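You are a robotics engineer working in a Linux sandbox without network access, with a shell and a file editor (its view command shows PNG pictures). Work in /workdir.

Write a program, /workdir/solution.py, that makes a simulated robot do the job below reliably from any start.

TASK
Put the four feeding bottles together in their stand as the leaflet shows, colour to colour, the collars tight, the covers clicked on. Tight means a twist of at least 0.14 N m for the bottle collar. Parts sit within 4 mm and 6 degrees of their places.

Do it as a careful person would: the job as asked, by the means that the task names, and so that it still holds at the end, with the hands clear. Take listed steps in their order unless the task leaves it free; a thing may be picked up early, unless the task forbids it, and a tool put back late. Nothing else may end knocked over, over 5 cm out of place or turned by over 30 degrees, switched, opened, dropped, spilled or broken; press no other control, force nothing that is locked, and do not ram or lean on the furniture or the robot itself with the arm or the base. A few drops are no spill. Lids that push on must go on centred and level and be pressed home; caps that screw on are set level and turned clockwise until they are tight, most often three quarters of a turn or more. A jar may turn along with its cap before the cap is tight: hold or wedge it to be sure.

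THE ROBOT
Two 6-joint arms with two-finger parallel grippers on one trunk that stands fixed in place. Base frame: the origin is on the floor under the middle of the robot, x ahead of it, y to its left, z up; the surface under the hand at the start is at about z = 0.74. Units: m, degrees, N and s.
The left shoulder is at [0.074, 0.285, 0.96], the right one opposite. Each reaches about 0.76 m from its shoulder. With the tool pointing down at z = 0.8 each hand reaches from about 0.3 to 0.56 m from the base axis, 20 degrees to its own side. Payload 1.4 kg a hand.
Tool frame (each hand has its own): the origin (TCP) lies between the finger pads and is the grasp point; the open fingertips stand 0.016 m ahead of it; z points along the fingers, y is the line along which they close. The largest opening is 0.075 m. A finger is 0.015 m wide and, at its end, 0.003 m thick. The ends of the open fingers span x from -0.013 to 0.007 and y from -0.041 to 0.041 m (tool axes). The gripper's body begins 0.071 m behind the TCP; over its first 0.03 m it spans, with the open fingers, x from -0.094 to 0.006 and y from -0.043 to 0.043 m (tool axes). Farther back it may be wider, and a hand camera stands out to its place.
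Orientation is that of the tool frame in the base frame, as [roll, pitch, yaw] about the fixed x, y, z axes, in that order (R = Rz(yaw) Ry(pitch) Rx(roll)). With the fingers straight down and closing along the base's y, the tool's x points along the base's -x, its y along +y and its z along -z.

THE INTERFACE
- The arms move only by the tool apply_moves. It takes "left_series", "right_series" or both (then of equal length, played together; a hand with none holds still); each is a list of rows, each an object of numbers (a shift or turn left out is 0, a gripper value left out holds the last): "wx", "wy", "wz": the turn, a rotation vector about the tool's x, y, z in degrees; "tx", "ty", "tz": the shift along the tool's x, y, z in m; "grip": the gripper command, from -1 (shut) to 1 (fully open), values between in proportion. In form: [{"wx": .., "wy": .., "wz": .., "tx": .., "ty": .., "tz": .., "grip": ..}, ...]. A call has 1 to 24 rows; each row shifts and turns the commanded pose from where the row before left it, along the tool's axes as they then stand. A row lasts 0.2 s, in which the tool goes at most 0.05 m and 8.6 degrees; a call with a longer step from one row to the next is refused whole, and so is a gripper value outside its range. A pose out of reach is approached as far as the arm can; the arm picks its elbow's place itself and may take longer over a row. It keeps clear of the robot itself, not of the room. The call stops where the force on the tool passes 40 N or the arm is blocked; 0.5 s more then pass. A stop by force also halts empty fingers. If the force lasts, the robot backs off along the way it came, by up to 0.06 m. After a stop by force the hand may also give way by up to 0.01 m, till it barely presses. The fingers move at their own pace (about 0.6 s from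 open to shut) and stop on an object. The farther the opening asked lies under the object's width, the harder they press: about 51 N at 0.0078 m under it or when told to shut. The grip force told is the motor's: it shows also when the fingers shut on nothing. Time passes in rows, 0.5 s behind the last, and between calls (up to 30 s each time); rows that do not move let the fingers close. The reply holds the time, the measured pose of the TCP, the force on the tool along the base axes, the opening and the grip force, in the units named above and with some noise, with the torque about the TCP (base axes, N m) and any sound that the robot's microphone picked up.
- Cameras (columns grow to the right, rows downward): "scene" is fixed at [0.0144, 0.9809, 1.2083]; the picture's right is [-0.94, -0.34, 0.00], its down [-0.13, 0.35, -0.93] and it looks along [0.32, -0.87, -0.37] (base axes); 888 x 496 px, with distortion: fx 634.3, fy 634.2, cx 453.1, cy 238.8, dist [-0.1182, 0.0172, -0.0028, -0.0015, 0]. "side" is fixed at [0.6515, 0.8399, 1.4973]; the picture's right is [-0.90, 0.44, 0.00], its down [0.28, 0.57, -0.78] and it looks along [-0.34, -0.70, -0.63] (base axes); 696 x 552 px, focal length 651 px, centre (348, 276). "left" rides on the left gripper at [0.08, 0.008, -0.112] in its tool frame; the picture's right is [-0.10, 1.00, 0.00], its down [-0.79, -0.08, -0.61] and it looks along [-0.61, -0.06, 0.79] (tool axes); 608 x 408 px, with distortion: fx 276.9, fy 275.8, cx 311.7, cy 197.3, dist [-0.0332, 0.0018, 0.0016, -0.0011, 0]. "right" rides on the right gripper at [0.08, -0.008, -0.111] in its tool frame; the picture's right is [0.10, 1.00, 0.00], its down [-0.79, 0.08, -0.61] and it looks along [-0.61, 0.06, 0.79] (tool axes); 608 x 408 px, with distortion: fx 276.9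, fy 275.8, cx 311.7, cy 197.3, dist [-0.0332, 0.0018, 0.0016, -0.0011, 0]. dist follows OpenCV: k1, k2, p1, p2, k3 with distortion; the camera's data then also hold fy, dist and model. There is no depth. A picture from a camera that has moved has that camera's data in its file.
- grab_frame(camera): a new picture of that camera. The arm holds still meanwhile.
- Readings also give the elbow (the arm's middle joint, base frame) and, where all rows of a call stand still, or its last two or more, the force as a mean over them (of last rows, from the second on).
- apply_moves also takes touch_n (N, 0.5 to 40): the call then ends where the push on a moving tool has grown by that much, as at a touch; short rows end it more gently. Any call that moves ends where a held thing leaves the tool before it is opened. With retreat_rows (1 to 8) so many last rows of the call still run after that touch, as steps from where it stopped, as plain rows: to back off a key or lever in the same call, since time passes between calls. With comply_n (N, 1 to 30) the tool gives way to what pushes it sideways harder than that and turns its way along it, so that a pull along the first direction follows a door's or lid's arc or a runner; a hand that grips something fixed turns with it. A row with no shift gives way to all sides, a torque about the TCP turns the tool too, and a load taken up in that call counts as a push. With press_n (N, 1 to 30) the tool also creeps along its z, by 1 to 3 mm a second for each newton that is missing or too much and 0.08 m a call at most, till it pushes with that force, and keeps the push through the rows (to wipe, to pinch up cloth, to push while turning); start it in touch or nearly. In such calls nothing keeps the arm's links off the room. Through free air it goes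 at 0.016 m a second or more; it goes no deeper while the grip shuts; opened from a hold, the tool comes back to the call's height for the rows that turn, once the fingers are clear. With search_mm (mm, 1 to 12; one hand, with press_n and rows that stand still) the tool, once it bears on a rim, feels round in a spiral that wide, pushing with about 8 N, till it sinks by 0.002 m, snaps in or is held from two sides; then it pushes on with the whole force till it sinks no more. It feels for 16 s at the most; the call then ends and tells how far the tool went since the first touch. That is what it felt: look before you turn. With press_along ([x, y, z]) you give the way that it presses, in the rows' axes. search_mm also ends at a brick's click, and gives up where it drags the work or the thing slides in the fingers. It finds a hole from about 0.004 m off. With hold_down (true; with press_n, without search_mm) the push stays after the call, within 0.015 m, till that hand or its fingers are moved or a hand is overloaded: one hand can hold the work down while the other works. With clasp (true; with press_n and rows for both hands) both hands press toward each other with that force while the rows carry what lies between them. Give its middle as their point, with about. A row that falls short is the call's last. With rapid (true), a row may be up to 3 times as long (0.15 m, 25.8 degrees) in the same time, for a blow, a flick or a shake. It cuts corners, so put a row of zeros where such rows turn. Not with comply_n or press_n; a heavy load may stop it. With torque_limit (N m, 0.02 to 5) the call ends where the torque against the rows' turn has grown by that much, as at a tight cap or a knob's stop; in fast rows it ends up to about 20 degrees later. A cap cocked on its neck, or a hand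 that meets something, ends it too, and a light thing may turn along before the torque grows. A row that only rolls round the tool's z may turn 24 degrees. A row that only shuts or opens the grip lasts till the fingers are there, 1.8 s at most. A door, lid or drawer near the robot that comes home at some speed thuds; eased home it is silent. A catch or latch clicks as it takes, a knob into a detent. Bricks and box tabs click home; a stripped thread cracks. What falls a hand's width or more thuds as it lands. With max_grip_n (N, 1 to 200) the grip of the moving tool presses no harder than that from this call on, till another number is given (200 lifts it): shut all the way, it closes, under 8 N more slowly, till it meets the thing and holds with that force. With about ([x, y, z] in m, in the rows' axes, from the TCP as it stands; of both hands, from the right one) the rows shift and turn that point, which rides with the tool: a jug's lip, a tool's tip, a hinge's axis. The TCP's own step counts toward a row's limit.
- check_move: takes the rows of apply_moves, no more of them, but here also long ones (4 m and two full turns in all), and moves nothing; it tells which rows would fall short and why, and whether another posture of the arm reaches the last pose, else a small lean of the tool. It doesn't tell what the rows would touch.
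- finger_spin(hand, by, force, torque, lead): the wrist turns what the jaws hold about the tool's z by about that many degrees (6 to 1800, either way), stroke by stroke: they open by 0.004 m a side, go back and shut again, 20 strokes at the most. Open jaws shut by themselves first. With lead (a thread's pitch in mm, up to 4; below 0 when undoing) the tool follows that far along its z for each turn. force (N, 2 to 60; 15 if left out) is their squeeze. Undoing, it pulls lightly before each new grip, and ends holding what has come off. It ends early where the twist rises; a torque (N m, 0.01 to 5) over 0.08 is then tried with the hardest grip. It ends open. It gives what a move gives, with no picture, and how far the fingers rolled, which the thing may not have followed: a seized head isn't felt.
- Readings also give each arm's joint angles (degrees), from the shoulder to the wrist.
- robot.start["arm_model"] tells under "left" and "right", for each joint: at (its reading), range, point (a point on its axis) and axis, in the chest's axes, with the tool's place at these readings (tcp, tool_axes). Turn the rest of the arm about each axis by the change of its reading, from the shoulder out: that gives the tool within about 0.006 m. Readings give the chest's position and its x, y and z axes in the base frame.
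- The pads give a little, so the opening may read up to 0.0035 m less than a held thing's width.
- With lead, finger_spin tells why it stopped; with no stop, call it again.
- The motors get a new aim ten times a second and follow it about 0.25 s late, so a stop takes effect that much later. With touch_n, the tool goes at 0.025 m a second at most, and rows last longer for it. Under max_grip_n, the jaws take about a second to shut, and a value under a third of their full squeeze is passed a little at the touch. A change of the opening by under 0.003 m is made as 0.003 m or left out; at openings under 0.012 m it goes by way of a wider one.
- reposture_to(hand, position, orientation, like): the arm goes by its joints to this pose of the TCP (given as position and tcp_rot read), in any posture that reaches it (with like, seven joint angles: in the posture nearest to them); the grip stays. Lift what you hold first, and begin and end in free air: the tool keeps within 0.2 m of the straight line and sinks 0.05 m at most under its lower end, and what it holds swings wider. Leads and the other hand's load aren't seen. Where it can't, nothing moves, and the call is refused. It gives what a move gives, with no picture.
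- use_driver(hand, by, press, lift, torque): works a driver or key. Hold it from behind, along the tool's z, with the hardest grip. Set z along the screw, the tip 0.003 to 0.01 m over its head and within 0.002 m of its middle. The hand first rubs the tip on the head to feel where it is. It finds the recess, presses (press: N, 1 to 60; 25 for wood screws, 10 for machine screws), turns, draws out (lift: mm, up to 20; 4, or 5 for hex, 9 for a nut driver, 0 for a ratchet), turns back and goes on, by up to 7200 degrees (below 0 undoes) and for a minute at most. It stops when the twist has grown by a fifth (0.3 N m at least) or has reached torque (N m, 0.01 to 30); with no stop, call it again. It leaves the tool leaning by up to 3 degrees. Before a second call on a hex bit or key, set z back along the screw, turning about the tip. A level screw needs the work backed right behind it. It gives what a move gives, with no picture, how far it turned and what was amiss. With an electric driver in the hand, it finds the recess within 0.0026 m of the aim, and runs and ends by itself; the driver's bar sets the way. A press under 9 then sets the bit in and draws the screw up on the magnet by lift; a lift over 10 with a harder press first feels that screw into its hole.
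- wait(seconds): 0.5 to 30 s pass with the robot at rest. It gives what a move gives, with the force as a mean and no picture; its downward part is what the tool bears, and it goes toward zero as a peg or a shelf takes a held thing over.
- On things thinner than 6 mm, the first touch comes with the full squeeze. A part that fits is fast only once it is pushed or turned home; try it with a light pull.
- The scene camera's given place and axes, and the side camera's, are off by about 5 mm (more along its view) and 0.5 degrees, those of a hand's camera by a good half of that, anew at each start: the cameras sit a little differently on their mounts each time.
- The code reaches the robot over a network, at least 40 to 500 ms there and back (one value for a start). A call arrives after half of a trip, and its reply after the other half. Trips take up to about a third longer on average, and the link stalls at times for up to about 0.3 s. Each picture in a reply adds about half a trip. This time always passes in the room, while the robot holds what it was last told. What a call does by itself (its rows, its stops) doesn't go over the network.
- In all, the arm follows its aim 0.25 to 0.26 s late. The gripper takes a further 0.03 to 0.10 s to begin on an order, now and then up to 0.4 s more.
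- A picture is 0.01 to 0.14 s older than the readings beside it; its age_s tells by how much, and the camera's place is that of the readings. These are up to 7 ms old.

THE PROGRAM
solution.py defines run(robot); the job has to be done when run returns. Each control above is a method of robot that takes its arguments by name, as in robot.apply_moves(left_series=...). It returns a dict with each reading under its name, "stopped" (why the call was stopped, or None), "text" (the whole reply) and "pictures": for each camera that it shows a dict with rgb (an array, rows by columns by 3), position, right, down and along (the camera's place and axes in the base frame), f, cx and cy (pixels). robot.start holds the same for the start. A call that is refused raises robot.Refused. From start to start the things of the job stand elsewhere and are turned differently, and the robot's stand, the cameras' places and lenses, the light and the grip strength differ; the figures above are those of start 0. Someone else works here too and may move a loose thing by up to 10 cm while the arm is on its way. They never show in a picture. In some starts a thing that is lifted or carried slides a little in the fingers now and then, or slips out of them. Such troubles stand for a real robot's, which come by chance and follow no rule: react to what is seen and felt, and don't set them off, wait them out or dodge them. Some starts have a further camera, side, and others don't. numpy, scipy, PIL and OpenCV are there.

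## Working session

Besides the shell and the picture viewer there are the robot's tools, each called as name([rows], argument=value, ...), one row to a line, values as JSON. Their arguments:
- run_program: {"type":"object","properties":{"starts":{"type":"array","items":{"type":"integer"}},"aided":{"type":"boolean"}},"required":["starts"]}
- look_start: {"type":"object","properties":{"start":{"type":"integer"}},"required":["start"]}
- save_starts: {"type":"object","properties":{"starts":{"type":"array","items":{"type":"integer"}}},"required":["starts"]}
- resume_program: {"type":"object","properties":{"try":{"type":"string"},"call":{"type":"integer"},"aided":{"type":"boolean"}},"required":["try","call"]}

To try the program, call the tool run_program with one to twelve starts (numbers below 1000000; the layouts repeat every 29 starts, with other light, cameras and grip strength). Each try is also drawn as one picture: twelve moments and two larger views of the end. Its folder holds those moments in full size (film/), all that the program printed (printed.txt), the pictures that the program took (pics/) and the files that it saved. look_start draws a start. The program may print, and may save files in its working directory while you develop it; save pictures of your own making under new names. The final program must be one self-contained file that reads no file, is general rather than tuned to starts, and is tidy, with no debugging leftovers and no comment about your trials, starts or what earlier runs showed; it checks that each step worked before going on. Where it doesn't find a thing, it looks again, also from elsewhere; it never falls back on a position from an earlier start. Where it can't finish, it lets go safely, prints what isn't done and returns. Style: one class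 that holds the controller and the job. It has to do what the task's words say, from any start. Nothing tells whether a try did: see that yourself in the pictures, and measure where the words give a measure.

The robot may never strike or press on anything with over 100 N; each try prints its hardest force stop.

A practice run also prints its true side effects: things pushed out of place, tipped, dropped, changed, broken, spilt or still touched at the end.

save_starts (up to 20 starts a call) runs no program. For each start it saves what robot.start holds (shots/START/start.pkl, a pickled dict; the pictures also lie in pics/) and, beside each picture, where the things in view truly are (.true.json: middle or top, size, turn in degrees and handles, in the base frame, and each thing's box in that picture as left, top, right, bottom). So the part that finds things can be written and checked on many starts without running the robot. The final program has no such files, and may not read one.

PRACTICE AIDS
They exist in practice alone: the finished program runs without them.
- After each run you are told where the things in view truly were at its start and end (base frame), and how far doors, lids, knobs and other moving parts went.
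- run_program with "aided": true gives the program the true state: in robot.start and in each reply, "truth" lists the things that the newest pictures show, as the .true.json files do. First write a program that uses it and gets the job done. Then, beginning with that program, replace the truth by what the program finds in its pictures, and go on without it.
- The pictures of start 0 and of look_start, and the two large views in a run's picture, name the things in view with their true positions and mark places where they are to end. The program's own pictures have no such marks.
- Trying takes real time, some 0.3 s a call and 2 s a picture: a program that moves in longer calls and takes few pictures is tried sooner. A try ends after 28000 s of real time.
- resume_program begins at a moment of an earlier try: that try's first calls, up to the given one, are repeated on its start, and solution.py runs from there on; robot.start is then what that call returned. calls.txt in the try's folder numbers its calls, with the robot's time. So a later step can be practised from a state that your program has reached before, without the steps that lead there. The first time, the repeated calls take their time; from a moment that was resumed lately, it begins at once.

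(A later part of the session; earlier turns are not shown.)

```bash
cd /workdir; cat src/e_move.py src/f_survey.py
```

```text
    # ------------------------------------------------------------ keeping clear

    def balls(self, hand, q, gap, load=None):
        """Balls (x, y, z, radius) that fill the arm, the hand and a held part, for each set of joint angles."""
        points, tool = true_arm(hand, self.arms[hand].state, q)
        local = [HAND]
        for z, near, far, thick in FINGER:
            radius = thick / 2
            for x in np.linspace(near + radius, far - radius, 3 if z > -0.05 else 4):
                local.append([[x, side * (gap / 2 + radius), z, radius] for side in (1, -1)])
        if load:
            for radius, low, high in HULLS[load.kind]:
                heights = np.linspace(low, high, 2 + int((high - low) / max(radius, 0.012)))
                heights = np.clip(heights, min(low + radius * 0.6, high), max(high - radius * 0.6, low))
                local.append([[*(load.foot + height * load.axis), radius * 1.1] for height in heights])
        local = np.concatenate(local)
        shares = np.array([[0, 1, 0, 0], [0, 0.67, 0.33, 0], [0, 0.33, 0.67, 0], [0, 0, 1, 0], [0, 0, 0.4, 0.6]])
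        centres = np.concatenate([carry(tool, local[:, :3]), shares @ points], -2)
        return centres, np.r_[local[:, 3], np.full(len(shares), 0.045)]

    def clearance(self, hand, q, other_q, gap, load=None, skip=()):
        """The least distance of the arm from the other arm and everything else, for each set of joint angles."""
        centres, radii = self.balls(hand, q, gap, load)
        low, high = centres.min((0, 1)) - 0.12, centres.max((0, 1)) + 0.12
        room = centres[..., 2] - TABLE + 0.003  # the table's height is known better than the rest
        things = [(part.kind, part.foot, part.axis) for part in self.parts
                  if part.known and not part.hand and not any(part is other for other in skip)]
        for kind, foot, axis in things + self.posts:
            if (low - 0.06 < foot).all() and (foot < high + 0.06).all():
                near = norm(centres - foot) < 0.2
                offsets = centres[near] - foot
                along = offsets @ axis
                out = norm(offsets - along[:, None] * axis)
                for radius, start, end in HULLS[kind]:
                    beyond = np.stack([out - radius, np.maximum(start - along, along - end)], -1)
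                    room[near] = np.minimum(room[near], outside_by(beyond))
        for box in self.fixtures():
            room = np.minimum(room, from_box(centres, *box))
        others, sizes = self.balls(other_hand(hand), other_q, FULL_GAP)
        for centre, size in zip(others, sizes):
            if size > 0.01 and (low < centre).all() and (centre < high).all():
                room = np.minimum(room, norm(centres - centre) - size - 0.01)
        return (room - radii).min(-1)

    def headroom(self, hand, q):
        """How far the arm and its load keep above any loose part, wherever that may have been put."""
        centres, radii = self.balls(hand, q, self.gap(hand), self.arms[hand].held)
        bottles = any(part.kind == "bottle" and not part.fitted and not part.hand for part in self.parts)
        return (centres[..., 2] - radii).min(-1) - TABLE - (0.135 if bottles else 0.065)

    def costs(self, hand, poses, ways, gap, skip=()):
        """How awkward each pose is, with the straight way out of it; infinite where it can't be used."""
        cost = np.full(poses.shape[:-2], np.inf)
        rough = inverse(shifted(poses, -arm_base(hand)))
        usable = ((rough > JOINT_LOW - 5 * DEG) & (rough < JOINT_HIGH + 5 * DEG)).all(-1) & (poses[..., 2, 2] < 0.2)
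        ways = np.broadcast_to(ways, cost.shape + (3,))[usable]
        path = shifted(poses[usable][:, None], np.array([[0], [0.2], [0.55], [1]]) * ways[:, None])
        if len(path):
            q = self.solve(hand, path)
            margin = np.minimum(q - JOINT_LOW, JOINT_HIGH - q).min(1)
            each = 2 * np.exp(-margin / (6 * DEG)).sum(1) + 0.3 * np.abs(q[:, 0, 4])
            each[margin.min(1) < 1.5 * DEG] = np.inf
            for k, weight in enumerate((1.0, 0.7, 0.7, 0.7)):
                left = np.isfinite(each)
                if left.any():
                    room = self.clearance(hand, q[left, k], parked(other_hand(hand)), gap, skip=skip)
                    each[left] += np.where(room > 0.002, weight * (3 * np.exp(-room / 0.004)
                                                                   + 0.5 * np.exp(-room / 0.015)), np.inf)
            cost[usable] = each
        return cost

    def route(self, hand, goal):
        """Joint angles to pass on a free way to the goal."""
        start, given = self.joints(hand), (self.joints(other_hand(hand)), self.gap(hand), self.arms[hand].held)
        ends = self.clearance(hand, np.array([start, goal]), *given)

        def safety(path):
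            """The share of the wanted margin that a path keeps; near its ends less margin is wanted."""
            q = np.concatenate([np.linspace(a, b, 2 + int(np.abs(b - a).max() / (2.5 * DEG)))
                                for a, b in zip(path, path[1:])])
            tcp, room = forward(q)[1][:, :3, 3], self.clearance(hand, q, *given)
            away = norm(tcp - tcp[[0, -1], None])
            shares = (room + 0.003 - np.minimum(ends, 0.01)[:, None]) / (0.3 * away + 1e-6)
            aside = norm((tcp - tcp[[0, -1], None])[..., :2]).min(0)
            low = (self.headroom(hand, q) < 0) & (aside > 0.08)
            return min(np.maximum(shares.max(0), room / 0.03).min(), 1 - 0.4 * low.any())

        def raised(q, rise):
            pose = forward(q)[1]
            pose = shifted(pose, rise * (UP - 0.4 * heading(q[0])))
            return np.clip(inverse(pose), JOINT_LOW, JOINT_HIGH)

        paths = [[start, raised(start, up), raised(goal, down), goal]
                 for up in (0, 0.05, 0.1, 0.16, 0.22) for down in (0, 0.05, 0.1, 0.16, 0.22)]
        for _ in range(150):
            path = paths[self.random.integers(25)]
            via = raised((start + goal) / 2 + self.random.normal(0, 15 * DEG, 6), self.random.uniform(0, 0.25))
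            paths.append(path[:2] + [via] + path[2:])
        best, safest = 0.15, None
        for tried, path in enumerate(sorted(paths, key=lambda path: norm(np.diff(path, axis=0)).sum())):
            share = safety(path)
            if share > best:
                best, safest = share, path
            if best >= 1 - tried / 150:
                break
        if safest is None:
            raise RuntimeError(f"the {hand} arm has no free way")
        return safest

    # ------------------------------------------------------------ moving

    def call(self, name, **arguments):
        self.reply = getattr(self.robot, name)(**arguments)
        self.heard += str(self.reply.get("heard") or "")
        return self.reply["stopped"]

    def play(self, hand, poses, pushing=False, **options):
        """Moves through poses given as readings. Returns why the robot stopped early, if it did."""
        arm = self.arms[hand]
        poses = np.concatenate([[arm.aim]] + [steps_between(start, end, 0.048, 8.3 * DEG)
                                              for start, end in zip([arm.aim, *poses], poses)])
        steps = np.linalg.inv(poses[:-1]) @ poses[1:]
        rows = [dict(zip(("tx", "ty", "tz", "wx", "wy", "wz"), row.tolist()))
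                for row in np.c_[steps[:, :3, 3], rotation_vector(steps[:, :3, :3]) / DEG]]
        if norm(steps[-1, :3, 3]) > 0.012:
            rows.append({"tx": 0.0})  # time for the arm to catch up
        for first in range(0, len(rows), 24):
            if self.call("apply_moves", **{hand + "_series": rows[first:first + 24]}, **options):
                break
        # Friction scatters the arm round its aim, so a small miss counts only in part.
        reached = read_pose(self.reply, hand)
        small = norm((reached - poses[-1])[:3, 3]) < 0.005
        share = 1.0 if self.reply["stopped"] else 0.0 if pushing else 0.5 if small else 1.0
        arm.aim = between(poses[-1], reached, share)
        return self.reply["stopped"]

    def go(self, hand, poses, **options):
        if self.play(hand, poses, **options):
            raise RuntimeError(f"the {hand} arm was stopped: {self.reply['stopped']}")

    def glide(self, hand, pose, step=0.025):
        """Moves straight to a true pose."""
        self.go(hand, steps_between(self.arms[hand].aim, forward(self.solve(hand, pose))[1], step, 6 * DEG))

    def rise(self, hand, height):
        self.glide(hand, shifted(self.tool(hand), height * UP))

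    def bear(self, hand, poses, point, forces, way=-UP, **options):
        """Moves through true poses while a point of the tool pushes that way with these forces."""
        q = self.solve(hand, np.broadcast_to(poses, (len(forces), 4, 4)))
        return self.play(hand, forward(q + yielding(q, point, np.c_[forces] * way))[1], pushing=True, **options)

    def miss(self, hand, pose, point=PINCH):
        """How far a point of the tool is from where that pose has it, and by what angle the tool is off."""
        tool = self.tool(hand)
        return (pose - tool)[:3] @ np.r_[point, 1], norm(rotation_vector(pose[:3, :3] @ tool[:3, :3].T))

    def settle(self, hand, pose, within=0.001, point=PINCH):
        """Repeats a straight move till the soft joints have got there."""
        for tried in range(7):
            shift, angle = self.miss(hand, pose, point)
            if norm(shift) < within and angle < 0.5 * DEG + 5 * within:
                break
            if tried > 1 and norm(shift) > 0.008:
                raise RuntimeError(f"the {hand} hand does not get to its place")
            self.glide(hand, pose)

    def travel(self, hand, q):
        """Goes to these joint angles by a free way."""
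        path = self.route(hand, q)
        path[0] = inverse(self.arms[hand].aim)
        poses = []
        for start, goal in zip(path, path[1:]):
            fine = forward(np.linspace(start, goal, 200))[1]
            steps = np.linalg.inv(fine[:-1]) @ fine[1:]
            rows = np.cumsum(np.maximum(norm(steps[:, :3, 3]) / 0.042,
                                        norm(rotation_vector(steps[:, :3, :3])) / (7.5 * DEG)))
            if rows[-1] > 0.01:
                count = int(rows[-1]) + 1
                poses.extend(fine[1:][np.searchsorted(rows, np.arange(1, count + 1) / count * rows[-1] - 1e-9)])
        if poses:
            self.go(hand, poses)

    def set_gap(self, hand, gap, force=200):
        grip = float(np.clip(2 * gap / FULL_GAP - 1, -1, 1))
        self.call("apply_moves", **{hand + "_series": [{"grip": grip}]}, max_grip_n=force)

    def park(self, hand):
        if norm(parked(hand) - self.joints(hand)) > 10 * DEG:
            self.travel(hand, parked(hand))

    # ------------------------------------------------------------ searching

    def viewpoint(self, hand, target, azimuth, tilt, distance):
        """The tool pose from which the hand's camera has the target just above the fingers."""
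        pose = tool_pose(target, azimuth, tilt)
        eye = self.arms[hand].mount[:3, 3] + distance * np.array([-np.sin(18 * DEG), 0, np.cos(18 * DEG)])
        return shifted(pose, -pose[..., :3, :3] @ eye)

    def survey(self):
        """Looks over the whole table with each hand in turn, and then for whatever has not been seen."""
        views = []
        for hand, side in SIDE.items():
            self.park(other_hand(hand))
            for x, y, azimuth, tilt, distance in SURVEY:
                pose = self.viewpoint(hand, [x, side * y, TABLE], side * azimuth, tilt, distance)
                self.travel(hand, inverse(shifted(pose, -arm_base(hand))))
                view = self.look(hand)
                view.rgb, view.paint = view.rgb.astype(np.uint8), None
                views.append(view)
        if not all(self.search(ring) for ring in self.rings):
            raise RuntimeError("the stand is nowhere to be seen")
        self.find_fixtures(views)
        self.surveyed = True
        for part in self.parts:
            self.search(part)
        feet = np.array([part.foot for part in self.parts if part.known])
        self.work_area = feet.min(0) + 0.04, feet.max(0)

    def find_fixtures(self, views):
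        """Places the drying rack and the leaflet, by their pale footprints on a plan of the table."""
        cell = 0.003
        grid = np.stack(np.meshgrid(np.arange(0.1, 0.95, cell), np.arange(-0.6, 0.6, cell), TABLE + PLATE,
                                    indexing="ij"), -1)[:, :, 0]
        plans = {}
        for hand in SIDE:
            total, count = np.zeros(grid.shape), np.full(grid.shape[:2], 1e-3)
            for view in (view for view in views if view.hand == hand):
                self.aim(view)
                pixels, ray = project(view, grid), unit(grid - view.pose[:3, 3])
                weight = in_sight(view, pixels) * (ray @ view.pose[:3, 2] > 0.5) * ray[..., 2] ** 4
                total, count = total + weight[..., None] * sample(view.rgb, pixels), count + weight
            plans[hand] = total, count
        plan = (sum(total[..., 1] for total, _ in plans.values()) / sum(count for _, count in plans.values()))
        plan[from_box(grid, *self.stand()) < 0.006] = np.median(plan)
        offsets = cell * np.stack(np.meshgrid(*[np.arange(-85, 86)] * 2, 0, indexing="ij"), -1)[:, :, 0]

        def best_place(half, border, open_behind):
            places = []
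            for angle in np.arange(-45, 45.1, 1.5) * DEG:
                local = offsets @ turn(2, angle)
                beyond = (np.abs(local[..., 1::-1]) - half).max(-1)
                inside = ramp(beyond, cell / 2, -cell / 2)
                round_it = (1 - inside) * (beyond < border) * (local[..., 0] < (0 if open_behind else 1))
                score = cv2.filter2D(plan, -1, inside / inside.sum() - round_it / round_it.sum())
                places.append((score.max(), angle, np.unravel_index(score.argmax(), score.shape)))
            _, angle, index = max(places)
            return make_pose(grid[index] - PLATE * UP, turn(2, angle))

        rack, leaflet = best_place(RACK, 0.012, False), best_place(LEAFLET, 0.02, True)
        self.boxes["rack"] = rack, np.array([*RACK[::-1], PLATE])
        self.posts = [("post", foot, UP) for foot in carry(rack, np.outer(np.arange(-1.5, 2), [0, 0.06, 0]))]
        self.boxes["leaflet"] = (leaflet @ make_pose([0.085, 0, 0.12], turn(1, 30 * DEG)),
                                 np.array([0.045, LEAFLET[0] + 0.005, 0.175]))
        on_rack = outside_by(np.abs((grid - rack[:3, 3]) @ rack[:3, :3])[..., 1::-1] - RACK) < -0.004
        for hand, (total, count) in plans.items():
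            colour = np.median(total[on_rack] / count[on_rack, None], 0).astype(np.float32)
            self.arms[hand].rack_hue = cv2.cvtColor(colour[None, None], cv2.COLOR_RGB2HSV)[0, 0, 0]

    def stand(self):
        """The stand's plate as a box, its y along the rings."""
        feet = np.array([ring.foot for ring in self.rings])
        along = np.linalg.svd(feet - feet.mean(0))[2][0]
        return (make_pose(feet.mean(0), turn(2, np.arctan2(along[0], -along[1]))),
                np.array([*STAND[::-1], PLATE]))

    def fixtures(self):
        return [*self.boxes.values()] + ([self.stand()] if self.surveyed else [])

    def inspect(self, point, distance):
        """Looks at a point from a free place in plain sight of it, a different one each time."""
        azimuths, tilts = np.meshgrid(np.arange(0, 360, 15), [-65, -55, 10, 20, 30, 40])
        choices = []
        for hand in SIDE:
            poses = self.viewpoint(hand, point, azimuths.ravel(), tilts.ravel(), distance)
            cost = self.costs(hand, poses, 0.02 * UP, self.gap(hand)) + self.random.uniform(0, 2, len(poses))
            q = self.solve(hand, poses)
            cost += 0.5 * norm(q - self.joints(hand)) + 5 * (self.headroom(hand, q) < 0)
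            sight = unit((poses @ self.arms[hand].mount)[:, :3, 3] - point)
            for eye in self.eyes[-3:]:
                cost += 3 * (norm(sight - unit(eye - point)) < 0.45)
            for part in self.parts:
                if not part.lost and not part.hand and norm((part.foot - point)[:2]) > 0.03:
                    cost += 3 * np.isfinite(ray_hits(part.kind, part.foot, part.axis, point, sight))
            choices.append((cost.min(), hand, poses[cost.argmin()]))
        cost, hand, pose = min(choices, key=lambda choice: choice[0])
        if np.isfinite(cost):
            self.park(other_hand(hand))
            self.travel(hand, self.solve(hand, pose))
            self.look(hand)

    def search(self, part):
        """Looks for a lost part, from where it last was outwards. Returns whether its place is known."""
        def middle():
            return part.foot + part.axis * PAINTED_MIDDLE[part.kind]

        spots = np.array([[x, y, TABLE + 0.03] for x in (0.27, 0.44, 0.61) for y in np.arange(-0.56, 0.6, 0.16)])
        if part.foot.any():
            spots = [middle()] * 3 + list(spots[np.argsort(norm(spots - middle()))])
        for spot in spots:
            if part.lost:
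                self.inspect(spot, 0.3)
            for _ in range(6):
                if not part.lost and part.sightings < 0:  # an odd pose has to hold from other sides, too
                    self.inspect(middle(), 0.25)
        return not part.lost
```

```bash
cd /workdir; cat src/g_plan.py src/h_handle.py
```

```text
    # ------------------------------------------------------------ planning

    def grasps(self, hand, part, grip, place=None, way=None, leans=slice(None)):
        """For each angle between tool and part, the best tool pose that holds it at a place, and its cost.

        Without a place, the part is where it lies. The hand comes along the given way, or else along its fingers.
        """
        foot, axis = place or self.where(part)
        poses = poses_round(foot + grip.height * axis, axis, LEANS, PINCH)
        ways = -STANDOFF * poses[leans, :, :3, 2] if way is None else way
        cost = np.full(poses.shape[:2], np.inf)
        cost[leans] = self.costs(hand, poses[leans], ways, grip.opening, [part] if place else [])
        return poses[np.arange(len(LEANS)), cost.argmin(1)], cost.min(1)

    def free_spots(self, part, near, tilt):
        """Places on the table for a part that rests at that tilt, the roomiest and nearest first."""
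        low, high = self.work_area
        spots = np.array([[x, y, TABLE + 0.01] for x in np.arange(low[0], high[0], 0.03)
                          for y in np.arange(low[1], high[1], 0.03)])
        room = np.full(len(spots), 0.12)
        for other in self.parts:
            if other.known and not other.hand and other is not part:
                for share in (0, 1):
                    end = other.foot + share * PROFILES[other.kind][-1, 1] * other.axis
                    size = {"ring": 0.075, "bottle": 0.05}.get(other.kind, 0.025)
                    room = np.minimum(room, norm((spots - end)[:, :2]) - size)
        for box in self.fixtures():
            room = np.minimum(room, from_box(spots, *box))
        length = PROFILES[part.kind][-1, 1] * (tilt > 0)
        merit = np.where(room > max(0.04, 0.01 + length / 2), room - 0.25 * norm((spots - near)[:, :2]), -np.inf)
        while np.isfinite(merit.max()):
            spot = spots[merit.argmax()] * [1, 1, 0]
            merit[norm((spots - spot)[:, :2]) < 0.05] = -np.inf
            for axis in axes_at([tilt])[::3]:
                yield spot + (TABLE + resting_height(part.kind, axis)) * UP - length / 2 * axis * [1, 1, 0], axis

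    def plan(self, part, seat=None):
        """How to bring a part to a seat, or without one out of the way.

        Gives the cost, the hand, the grip, the pose to pick it in, and a spot if it is to be set down first.
        """
        how, usual, best = HANDLING[part.kind], GRIPS[part.kind][0], Record(cost=np.inf)
        awkward = ((LEANS / DEG - how.lean) / 50) ** 2
        awkward = np.minimum(awkward, 0.5 + awkward[::-1])
        fits = {hand: self.grasps(hand, part, usual, (seat, UP), how.pauses[0] * UP)[1] + awkward
                for hand in SIDE if seat is not None}
        picks = [(hand, grip, *self.grasps(hand, part, grip)) for hand in SIDE for grip in GRIPS[part.kind]]

        def consider(hand, grip, poses, total, spot):
            if total.min() < best.cost:
                vars(best).update(cost=total.min(), hand=hand, grip=grip, pose=poses[total.argmin()], spot=spot)

        for hand, grip, poses, cost in picks:
            if fits and grip is usual:
                consider(hand, grip, poses, cost + fits[hand], None)
        giver, _, _, cost = min(picks, key=lambda pick: pick[3].min())
        taker = min(fits, key=lambda hand: fits[hand].min(), default=giver)
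        enough = cost.min() + (fits[taker].min() + RESTING_COST if fits else 0) + DETOUR + 2 * RESTING_COST
        near = np.array([0.38, 0.12 * (SIDE[taker] + SIDE[giver]), TABLE])
        for tilt in RESTING_TILTS[part.kind][:2 if part.axis[2] < -0.4 else 1]:
            for tried, spot in enumerate(self.free_spots(part, near, tilt)):
                if best.cost <= enough + tried / 20 or tried > 80:
                    break
                onward = min(((self.grasps(hand, part, usual, spot, leans=np.isfinite(cost))[1] + cost).min()
                              for hand, cost in fits.items()), default=0)
                for hand, grip, poses, cost in picks:
                    total = cost + DETOUR + onward + (grip is not usual)
                    if total.min() < best.cost:
                        total += self.grasps(hand, part, grip, spot, 0.03 * UP, np.isfinite(cost))[1]
                        consider(hand, grip, poses, total, spot)
        return best

    def plan_without(self, other, part, seat):
        """The cost of bringing a part to its seat if another part were out of the way."""
        other.known = False
        cost = self.plan(part, seat).cost
        other.known = True
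        return cost

    # ------------------------------------------------------------ handling

    def pick(self, part, plan):
        """Takes a part up as planned, following it with the camera on the way in."""
        hand, pose, how, planned = plan.hand, plan.pose, HANDLING[part.kind], self.where(part)
        self.park(other_hand(hand))
        self.set_gap(hand, plan.grip.opening)
        self.travel(hand, self.solve(hand, shifted(pose, -STANDOFF * pose[:3, 2])))
        for short, within in ((0.025, 0.003), (0.0, 0.0015)):
            self.doubt([part], [0.002, 0.002, 0], [0, 0, 0.03])
            self.look(hand)
            part.lost |= part.share > 0.4 and part.match < 0.4
            goal = aligned(pose, *planned, *self.where(part))
            if part.lost or norm((goal - pose)[:3, 3]) > 0.008 or angle_between(planned[1], part.axis) > 10 * DEG:
                raise RuntimeError("it is not where it was")
            self.glide(hand, shifted(goal, -(short + 0.003) * goal[:3, 2]), 0.012)
            self.settle(hand, shifted(goal, -short * goal[:3, 2]), within)
        self.set_gap(hand, 0, how.force)
        if not 0.5 * plan.grip.width < self.gap(hand) < plan.grip.opening - 0.003:
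            part.lost = True
            raise RuntimeError("the fingers have missed it")
        tool = self.tool(hand)
        at_stand = from_box(part.foot, *self.stand()) < 0.02 or part.foot[2] > TABLE + 0.03
        foot, axis = ([1, 0, 1] * (vector @ tool[:3, :3]) for vector in (part.foot - tool[:3, 3], part.axis))
        part.hand, part.grip, self.arms[hand].held = hand, plan.grip, part
        self.set_part(part, foot, axis, [0.001, 0.001, 0.001], 0.01)
        self.rise(hand, how.pauses[0] if at_stand else 0.03)
        self.check_hold(part)

    def check_hold(self, part, strict=True):
        """Measures how a part lies in the fingers. Returns how far it has slid."""
        if self.gap(part.hand) < 0.003:
            raise RuntimeError("it has slipped out of the fingers")
        foot, axis = part.foot.copy(), part.axis.copy()
        self.doubt([part], [0.0012, 0.0002, 0.0012], [0.003, 0.02, 0.003], PINCH)
        view = self.look(part.hand)
        if part.match < 0.7:
            self.find_in_fingers(view, part)
        if strict and part.match < 0.45 and part.share > 0.15:
            raise RuntimeError("it does not show in the fingers")
        return max(norm(part.foot - foot), 0.05 * angle_between(part.axis, axis))

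    def placing(self, part, foot, axis, drop):
        """The best tool pose in which to bring the held part down on a place; None if there is none."""
        poses = swung(aligned(self.tool(part.hand), *self.where(part), foot, axis), foot, np.c_[SPINS] * axis)
        cost = self.costs(part.hand, poses, drop * UP, part.grip.opening)
        return poses[cost.argmin()] if np.isfinite(cost.min()) else None

    def put(self, part, place, pauses, strict=True):
        """Sets the held part down where place() says, and lets go. It is checked at two heights on the way."""
        hand, (high, low) = part.hand, pauses

        def above(height):
            return shifted(aligned(pose, *self.where(part, pose), *place()), height * UP)

        for _ in range(4):
            pose = self.placing(part, *place(), high)
            if pose is None:
                raise RuntimeError("the hand cannot put it there")
            self.travel(hand, self.solve(hand, above(high)))
            if self.check_hold(part, strict) < 0.005:
                break
        self.settle(hand, above(high), 0.002, part.foot)
        self.glide(hand, above(low + 0.002), 0.015)
        self.check_hold(part, strict and part.kind != "vent")
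        self.settle(hand, above(low), 0.0012, part.foot)
        self.glide(hand, above(0.003), 0.006)
        self.bear(hand, above(0), part.foot, [1.5, 3, 3])
        short = self.where(part)[0][2] - place()[0][2]
        self.bear(hand, above(short), part.foot, [1.5, 0])
        if self.gap(hand) < 0.003:
            raise RuntimeError("it has slipped out of the fingers")
        if strict and short > (0.02 if part.kind == "vent" else 0.008):
            raise RuntimeError("it does not go down on its place")
        self.let_go(hand)

    def let_go(self, hand):
        """Opens the fingers; a part that they held is taken to be where it was then."""
        part = self.arms[hand].held
        if part:
            self.set_part(part, *self.where(part), 0.004, 0.1)
            part.hand = self.arms[hand].held = None
        self.set_gap(hand, part.grip.opening if part else self.gap(hand) + 0.014)

    def lay_down(self, part, planned=None):
        """Sets the held part down on the table, at the planned spot or at one that the hand can get to."""
        hand, near = part.hand, self.where(part)[0]
        spots = [spot for tilt in RESTING_TILTS[part.kind] for spot in self.free_spots(part, near, tilt)]
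        for spot in [planned] * bool(planned) + spots:
            if self.placing(part, *spot, 0.03) is not None:
                self.put(part, lambda: spot, (0.03, 0.012), strict=False)
                lying = abs(spot[1][2]) < 0.9
                self.set_part(part, *spot, [0.004, 0.004, 0.0003], np.array([0.005, 0.005, 0.1]) * lying)
                self.rise(hand, 0.05)
                self.look(hand)
                return
        raise RuntimeError("there is no room to set it down")

    def free_hand(self, hand):
        """After a setback: opens the fingers, lifts the hand clear, and lays down what it still holds."""
        part = self.arms[hand].held
        self.call("wait", seconds=0.5)
        if part and self.gap(hand) < 0.003:
            self.let_go(hand)
            part.known, part.lost, part.foot[2] = False, True, TABLE
        elif not part and self.reply[hand + "_gripper_force"] > 2:
            self.let_go(hand)
        if self.tool(hand)[2, 3] < TABLE + 0.22:
            self.rise(hand, HANDLING[part.kind].pauses[0] if self.arms[hand].held else 0.05)
        if self.arms[hand].held:
            self.check_hold(part, strict=False)
            self.lay_down(part)

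    def recover(self):
        for hand, arm in self.arms.items():
            for _ in range(3):
                try:
                    self.free_hand(hand)
                    break
                except (RuntimeError, self.robot.Refused) as trouble:
                    print(f"The {hand} hand is not free yet: {trouble}.")
            if arm.held:
                arm.held.lost = True
                self.let_go(hand)
```

```bash
cd /workdir; cat src/i_job.py
```

```text
    # ------------------------------------------------------------ screwing and pressing

    def stack(self, ring):
        """The parts that sit in a ring, from the bottle up."""
        return [part for part in self.parts if part.ring is ring and part.fitted]

    def wedged(self, poses, ring, leans):
        """Poses that go along with a bottle as it is leant in its ring by these rotation vectors."""
        lift = 0.02 * np.sin(np.minimum(norm(leans), 7 * DEG))
        return shifted(swung(poses, self.stack(ring)[0].foot + 0.016 * UP, leans), np.multiply.outer(lift, UP))

    def bearing_costs(self, hand, poses, way, gap, point, force, skip=()):
        """The costs of poses in which a point of the tool is to push, as the wrist gives way to that."""
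        give = np.abs(yielding(self.solve(hand, poses), point, force)[..., 3:]).max(-1) / DEG
        return self.costs(hand, poses, way, gap, skip) + np.where(give < 10, (give / 7) ** 2, np.inf)

    def choose_stroke(self, collar, force, pushes, longest):
        """The best clockwise stroke round a collar, bearing down with a force and with one of these side pushes."""
        grip, best = GRIPS["collar"][0], Record(cost=np.inf)
        centre = self.seat(collar)[0] + grip.height * UP
        tilts = np.arange(-50, 51, 5) * DEG
        poses = poses_round(centre, UP, tilts, PINCH)
        for hand in SIDE:
            upright = self.bearing_costs(hand, poses, 0.04 * UP, 0.06, PINCH, -force * UP) + np.c_[tilts] ** 2
            for rank, push in enumerate(pushes):
                cost, lean = upright + 0.3 * rank, WEDGE * np.cross(UP, unit(push))
                if push.any():
                    cost += self.bearing_costs(hand, self.wedged(poses, collar.ring, lean), 0 * UP, grip.width,
                                               PINCH, push - force * UP, self.stack(collar.ring)) / 2
                worst = cost
                for steps in range(1, round(longest / SPINS[1]) + 1):
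                    worst = np.maximum(worst, np.roll(cost, steps, 1))
                    total = worst.min() + 2.5 * longest / SPINS[steps]
                    if steps > 1 and total < best.cost:
                        best = Record(cost=total, hand=hand, force=force, push=push, lean=lean, angle=SPINS[steps],
                                      pose=shifted(poses.reshape(-1, 4, 4)[worst.argmin()], -centre))
        if not np.isfinite(best.cost):
            raise RuntimeError("no hand can turn it")
        return best

    def turn_collar(self, collar, stroke, start):
        """Grips the collar, turns it through one stroke and lets go. Returns whether it has come tight."""
        hand, centre = stroke.hand, carry(start, PINCH[None])[0]

        def sweep(first, last, rows, **options):
            """Moves between two states: the angle turned, the share of the bottle's lean, and the push."""
            angle, share, force = np.linspace(first, last, rows + 1)[1:].T
            poses = self.wedged(swung(start, centre, -np.c_[angle] * UP), collar.ring, np.c_[share] * stroke.lean)
            return self.bear(hand, poses, PINCH, force, np.c_[share] * stroke.push / stroke.force - UP, **options)

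        self.set_gap(hand, 0, 40)
        if abs(self.gap(hand) - GRIPS["collar"][0].width) > 0.005:
            raise RuntimeError("the fingers have missed it")
        sweep((0, 0, 0), (0, 0, stroke.force), 5)
        wedge, angle, stops = stroke.lean.any(), 0.0, []
        if wedge:
            sweep((0, 0, stroke.force), (0, 1, stroke.force), 6)
        while True:
            rows = int((stroke.angle - angle) / ((3.3 if wedge else 7) * DEG)) + 1
            stop = sweep((angle, 1, stroke.force), (stroke.angle, 1, stroke.force), rows, torque_limit=TIGHT_TORQUE)
            turned = (start[:3, :3] @ self.tool(hand)[:3, :3].T @ rotation(stroke.lean))[:2, 0]
            angle = (np.arctan2(turned[1], turned[0]) + 1) % (2 * np.pi) - 1
            stops += [angle] * ("torque" in str(stop))
            tight = len(stops) > 1 and stops[-1] - stops[-2] < 10 * DEG
            if tight or "torque" not in str(stop) or len(stops) > 3 or angle > stroke.angle - 5 * DEG:
                break
            sweep((angle, 1, 0), (angle, 1, stroke.force), 5)
        force = 0 if stop else stroke.force
        if wedge:
            sweep((angle, 1, force), (angle, 0, force), 4)
        sweep((angle, 0, force), (angle, 0, 0), 4 if force else 1)
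        self.set_gap(hand, 0.06)
        self.go(hand, forward(self.solve(hand, swung(start, centre, -np.c_[np.linspace(angle, 0, 24)] * UP)))[1])
        return tight

    def screw(self, collar, stroke, angle):
        """Turns a collar stroke by stroke till it is tight, by that angle at most. Returns whether it is tight."""
        hand, stack = stroke.hand, self.stack(collar.ring)

        def start(height=0.0):
            return shifted(stroke.pose, self.seat(collar)[0] + (GRIPS["collar"][0].height - 0.002 + height) * UP)

        self.park(other_hand(hand))
        self.set_gap(hand, 0.06)
        if norm(self.miss(hand, start())[0]) > 0.005 or self.miss(hand, start())[1] > 3 * DEG:
            self.travel(hand, self.solve(hand, start(0.04)))
            self.look(hand)
            self.settle(hand, start(0.03), 0.002)
            self.glide(hand, start(0.002), 0.012)
        tight = False
        while angle > 0 and not tight:
            self.settle(hand, start(), 0.0015)
            tight, angle = self.turn_collar(collar, stroke, start()), angle - stroke.angle
            self.unsettle(collar.ring, 1 + stroke.lean.any())
            self.doubt([collar], [0, 0, 0.0015], 0.01)
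            self.look(hand)
        self.rise(hand, 0.04)
        return tight

    def tighten(self, collar):
        """Runs the collar down with the bottle pushed on the stand, then wedges the bottle in its ring to finish."""
        pose = self.stand()[0]
        inward = pose[:3, 1] * np.sign(pose[:3, 1] @ (pose[:3, 3] - collar.ring.foot))
        self.screw(collar, self.choose_stroke(collar, 11, [0 * inward], 210 * DEG), 560 * DEG)
        if not self.screw(collar, self.choose_stroke(collar, 15, [4 * inward, -4 * inward], 70 * DEG), 400 * DEG):
            raise RuntimeError("it does not come tight")
        bottle = self.stack(collar.ring)[0]
        self.tie(collar, bottle, TIGHT_SEAT, [0.0005, 0.0005, 0.003], 0.04)
        self.verify(collar, fresh=True)
        if (collar.foot - bottle.foot)[2] > TIGHT_SEAT + 0.0025:
            raise RuntimeError("it has not gone down its thread")

    def click(self, cover):
        """Presses a cover home with the shut fingertips."""
        bottle = self.stack(cover.ring)[0]

        def top():
            return bottle.foot + (HANDLING["cover"].seat + PROFILES["cover"][-1, 1]) * bottle.axis

        tilts = np.arange(-40, 41, 5) * DEG
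        poses = poses_round(0 * UP, UP, tilts, FINGERTIP)
        costs = {hand: self.bearing_costs(hand, shifted(poses, top()), 0.04 * UP, 0, FINGERTIP, -30 * UP, [cover])
                 + 3 * np.c_[tilts] ** 2 for hand in SIDE}
        hand = min(SIDE, key=lambda name: costs[name].min())
        if not np.isfinite(costs[hand].min()):
            raise RuntimeError("no hand can press it")
        pose = poses.reshape(-1, 4, 4)[costs[hand].argmin()]
        self.park(other_hand(hand))
        self.set_gap(hand, 0, 20)
        self.travel(hand, self.solve(hand, shifted(pose, top() + 0.04 * UP)))
        self.look(hand)
        self.settle(hand, shifted(pose, top() + 0.008 * UP), 0.0015)
        self.glide(hand, shifted(pose, top()), 0.004)
        force = 0
        while "snap" not in self.heard and force < 32:
            force += 8
            if self.bear(hand, shifted(pose, top()), FINGERTIP, np.linspace(force - 8, force, 5)[1:]):
                force = 0
                break
        self.bear(hand, shifted(pose, top()), FINGERTIP, np.linspace(force, 0, 6)[1:])
        self.rise(hand, 0.04)
        self.set_gap(hand, 0.06)
        self.unsettle(cover.ring)
        self.verify(cover, fresh=True)
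        if "snap" not in self.heard:
            raise RuntimeError("it has not clicked")

    # ------------------------------------------------------------ the job

    def seat(self, part):
        """Where a part's foot and axis belong."""
        if part.kind == "bottle":
            return part.ring.foot + PLATE * UP, UP
        bottle = self.stack(part.ring)[0]
        return bottle.foot + HANDLING[part.kind].seat * bottle.axis, bottle.axis.copy()

    def off_seat(self, part):
        """How far a part is from its seat, and by what angle."""
        foot, axis = self.seat(part)
        return norm(part.foot - foot + HANDLING[part.kind].rim * (part.axis - axis)), angle_between(part.axis, axis)

    @staticmethod
    def apart(part, point):
        """How far a part's axis passes from a point, seen from above."""
        return norm((part.foot + np.linspace(0, PROFILES[part.kind][-1, 1], 7)[:, None] * part.axis - point)[:, :2]).min()

    def unsettle(self, ring, scale=1):
        """Allows for what a touch may have done to a bottle in its ring, and to the stand."""
        standing = self.rings + [part for part in self.parts if part.fitted and part.ring]
        self.doubt(standing, scale * np.array([0.0005, 0.0005, 0]), [0, 0, 0.004 * scale], ring.foot)
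        if self.stack(ring):
            self.doubt(self.stack(ring), [0.001, 0.001, 0], 0.003)

    def verify(self, part, fresh=False):
        """Makes sure that a fitted part shows on its seat. If not, it and those above it count as loose."""
        how = HANDLING[part.kind]
        for tried in range(4):
            if fresh or tried:
                self.inspect(part.foot + GRIPS[part.kind][0].height * part.axis, 0.2)
            shift, angle = self.off_seat(part)
            seen = part.match > 0.45 and part.share > 0.15
            if seen and shift < 0.005 and angle < 8 * DEG:
                return
            self.doubt([part], 0.002 * tried, 0.08 * tried, part.foot + how.rim * part.axis)
        for other in self.stack(part.ring):
            if other.index[0] >= part.index[0]:
                other.fitted = other.done = False
        part.lost = not seen
        raise RuntimeError(f"the {part.kind} does not sit in its place")

    def make_way(self, others):
        """Takes the first of these parts that a hand can get at to a free spot."""
        for other in others:
            plan = self.plan(other)
            if np.isfinite(plan.cost):
                self.pick(other, plan)
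                return self.lay_down(other, plan.spot)
        raise RuntimeError("no hand can get it to its place")

    def bring(self, part):
        """Takes a part to its seat, or a step nearer to it. Returns whether it is there."""
        seat = self.seat(part)[0]
        shift, angle = self.off_seat(part)
        if shift > 0.004 or angle > 7 * DEG:
            loose = [other for other in self.parts[4:] if other is not part and not (other.lost or other.fitted)]
            on_seat = [other for other in loose if self.apart(other, seat) < 0.03]
            if on_seat:
                self.make_way(on_seat)
                return False
            plan = self.plan(part, seat)
            if not np.isfinite(plan.cost):
                self.make_way(other for other in loose if min(self.apart(other, seat), self.apart(other, part.foot)) < 0.14
                              and np.isfinite(self.plan_without(other, part, seat)))
                return False
            self.pick(part, plan)
            if plan.spot:
                self.lay_down(part, plan.spot)
                return False
            self.heard = ""
            self.put(part, lambda: self.seat(part), HANDLING[part.kind].pauses)
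            self.unsettle(part.ring)
            if part.kind == "bottle":
                self.tie(part, part.ring, PLATE, [0.0015, 0.0015, 0.0003], 0.012)
            else:
                self.tie(part, self.stack(part.ring)[0], HANDLING[part.kind].seat, 0.0015,
                         0.015 if part.kind == "cover" else 0.035)
            part.fitted = True
            self.rise(plan.hand, 0.045)
            self.look(plan.hand)
        part.fitted = True
        self.verify(part)
        return True

    def advance(self, part):
        """Does the next thing that a part needs."""
        if not all(self.search(wanted) for wanted in (part.ring, part)):
            part.setbacks += 3
            raise RuntimeError("it is nowhere to be seen")
        if not part.fitted and not self.bring(part):
            part.setbacks += 0.5
            return
        if part.kind == "collar":
            self.verify(self.stack(part.ring)[2])
            self.tighten(part)
        elif part.kind == "cover":
            self.click(part)
        part.done = True

    def next_part(self):
        """Of the parts whose turn it is by the leaflet, the one in hand or else the one that is easiest to take."""
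        for level, kind in enumerate(HANDLING):
            due = [part for part in self.parts if part.kind == kind and not part.done and part.setbacks < MOST_SETBACKS
                   and sum(below.done for below in self.stack(part.ring)) == level]
            due = [part for part in due if part.setbacks // 3 == min(other.setbacks for other in due) // 3]
            if len(due) > 1:
                return min(due, key=lambda part: 0 if part.setbacks or part.fitted or part.lost else min(
                    self.grasps(hand, part, GRIPS[kind][0])[1].min() for hand in SIDE))
            if due:
                return due[0]
        return None

    def share_out(self):
        """Gives each part its ring: by colour, and the vents and teats in their order from right to left."""
        for kind in HANDLING:
            parts, rings = [part for part in self.parts if part.kind == kind], self.rings
            if parts[0].paint == parts[1].paint:
                parts, rings = (sorted(things, key=lambda thing: thing.foot[1]) for things in (parts, rings))
            for part, ring in zip(parts, rings):
                part.ring = ring

    def work(self):
        while part := self.next_part():
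            try:
                self.advance(part)
            except (RuntimeError, self.robot.Refused) as trouble:
                print(f"The {part.kind} for the {part.ring.paint} ring: {trouble}.")
                part.setbacks += 1
                self.recover()

    def finish(self):
        """Lets go of everything, takes the hands clear, and tells what is not done."""
        for hand in SIDE:
            try:
                self.let_go(hand)
                self.park(hand)
            except (RuntimeError, self.robot.Refused) as trouble:
                print(f"The {hand} hand is not parked: {trouble}.")
        left = [f"a {part.paint} {part.kind}" for part in self.parts[4:] if not part.done]
        print("Not done: " + ", ".join(left) + "." if left else "All four bottles are put together.")

    def run(self):
        try:
            self.survey()
            self.share_out()
            self.work()
        except (RuntimeError, self.robot.Refused) as trouble:
            print(f"Stopped: {trouble}.")
        self.finish()


def run(robot):
    BottleJob(robot).run()
```

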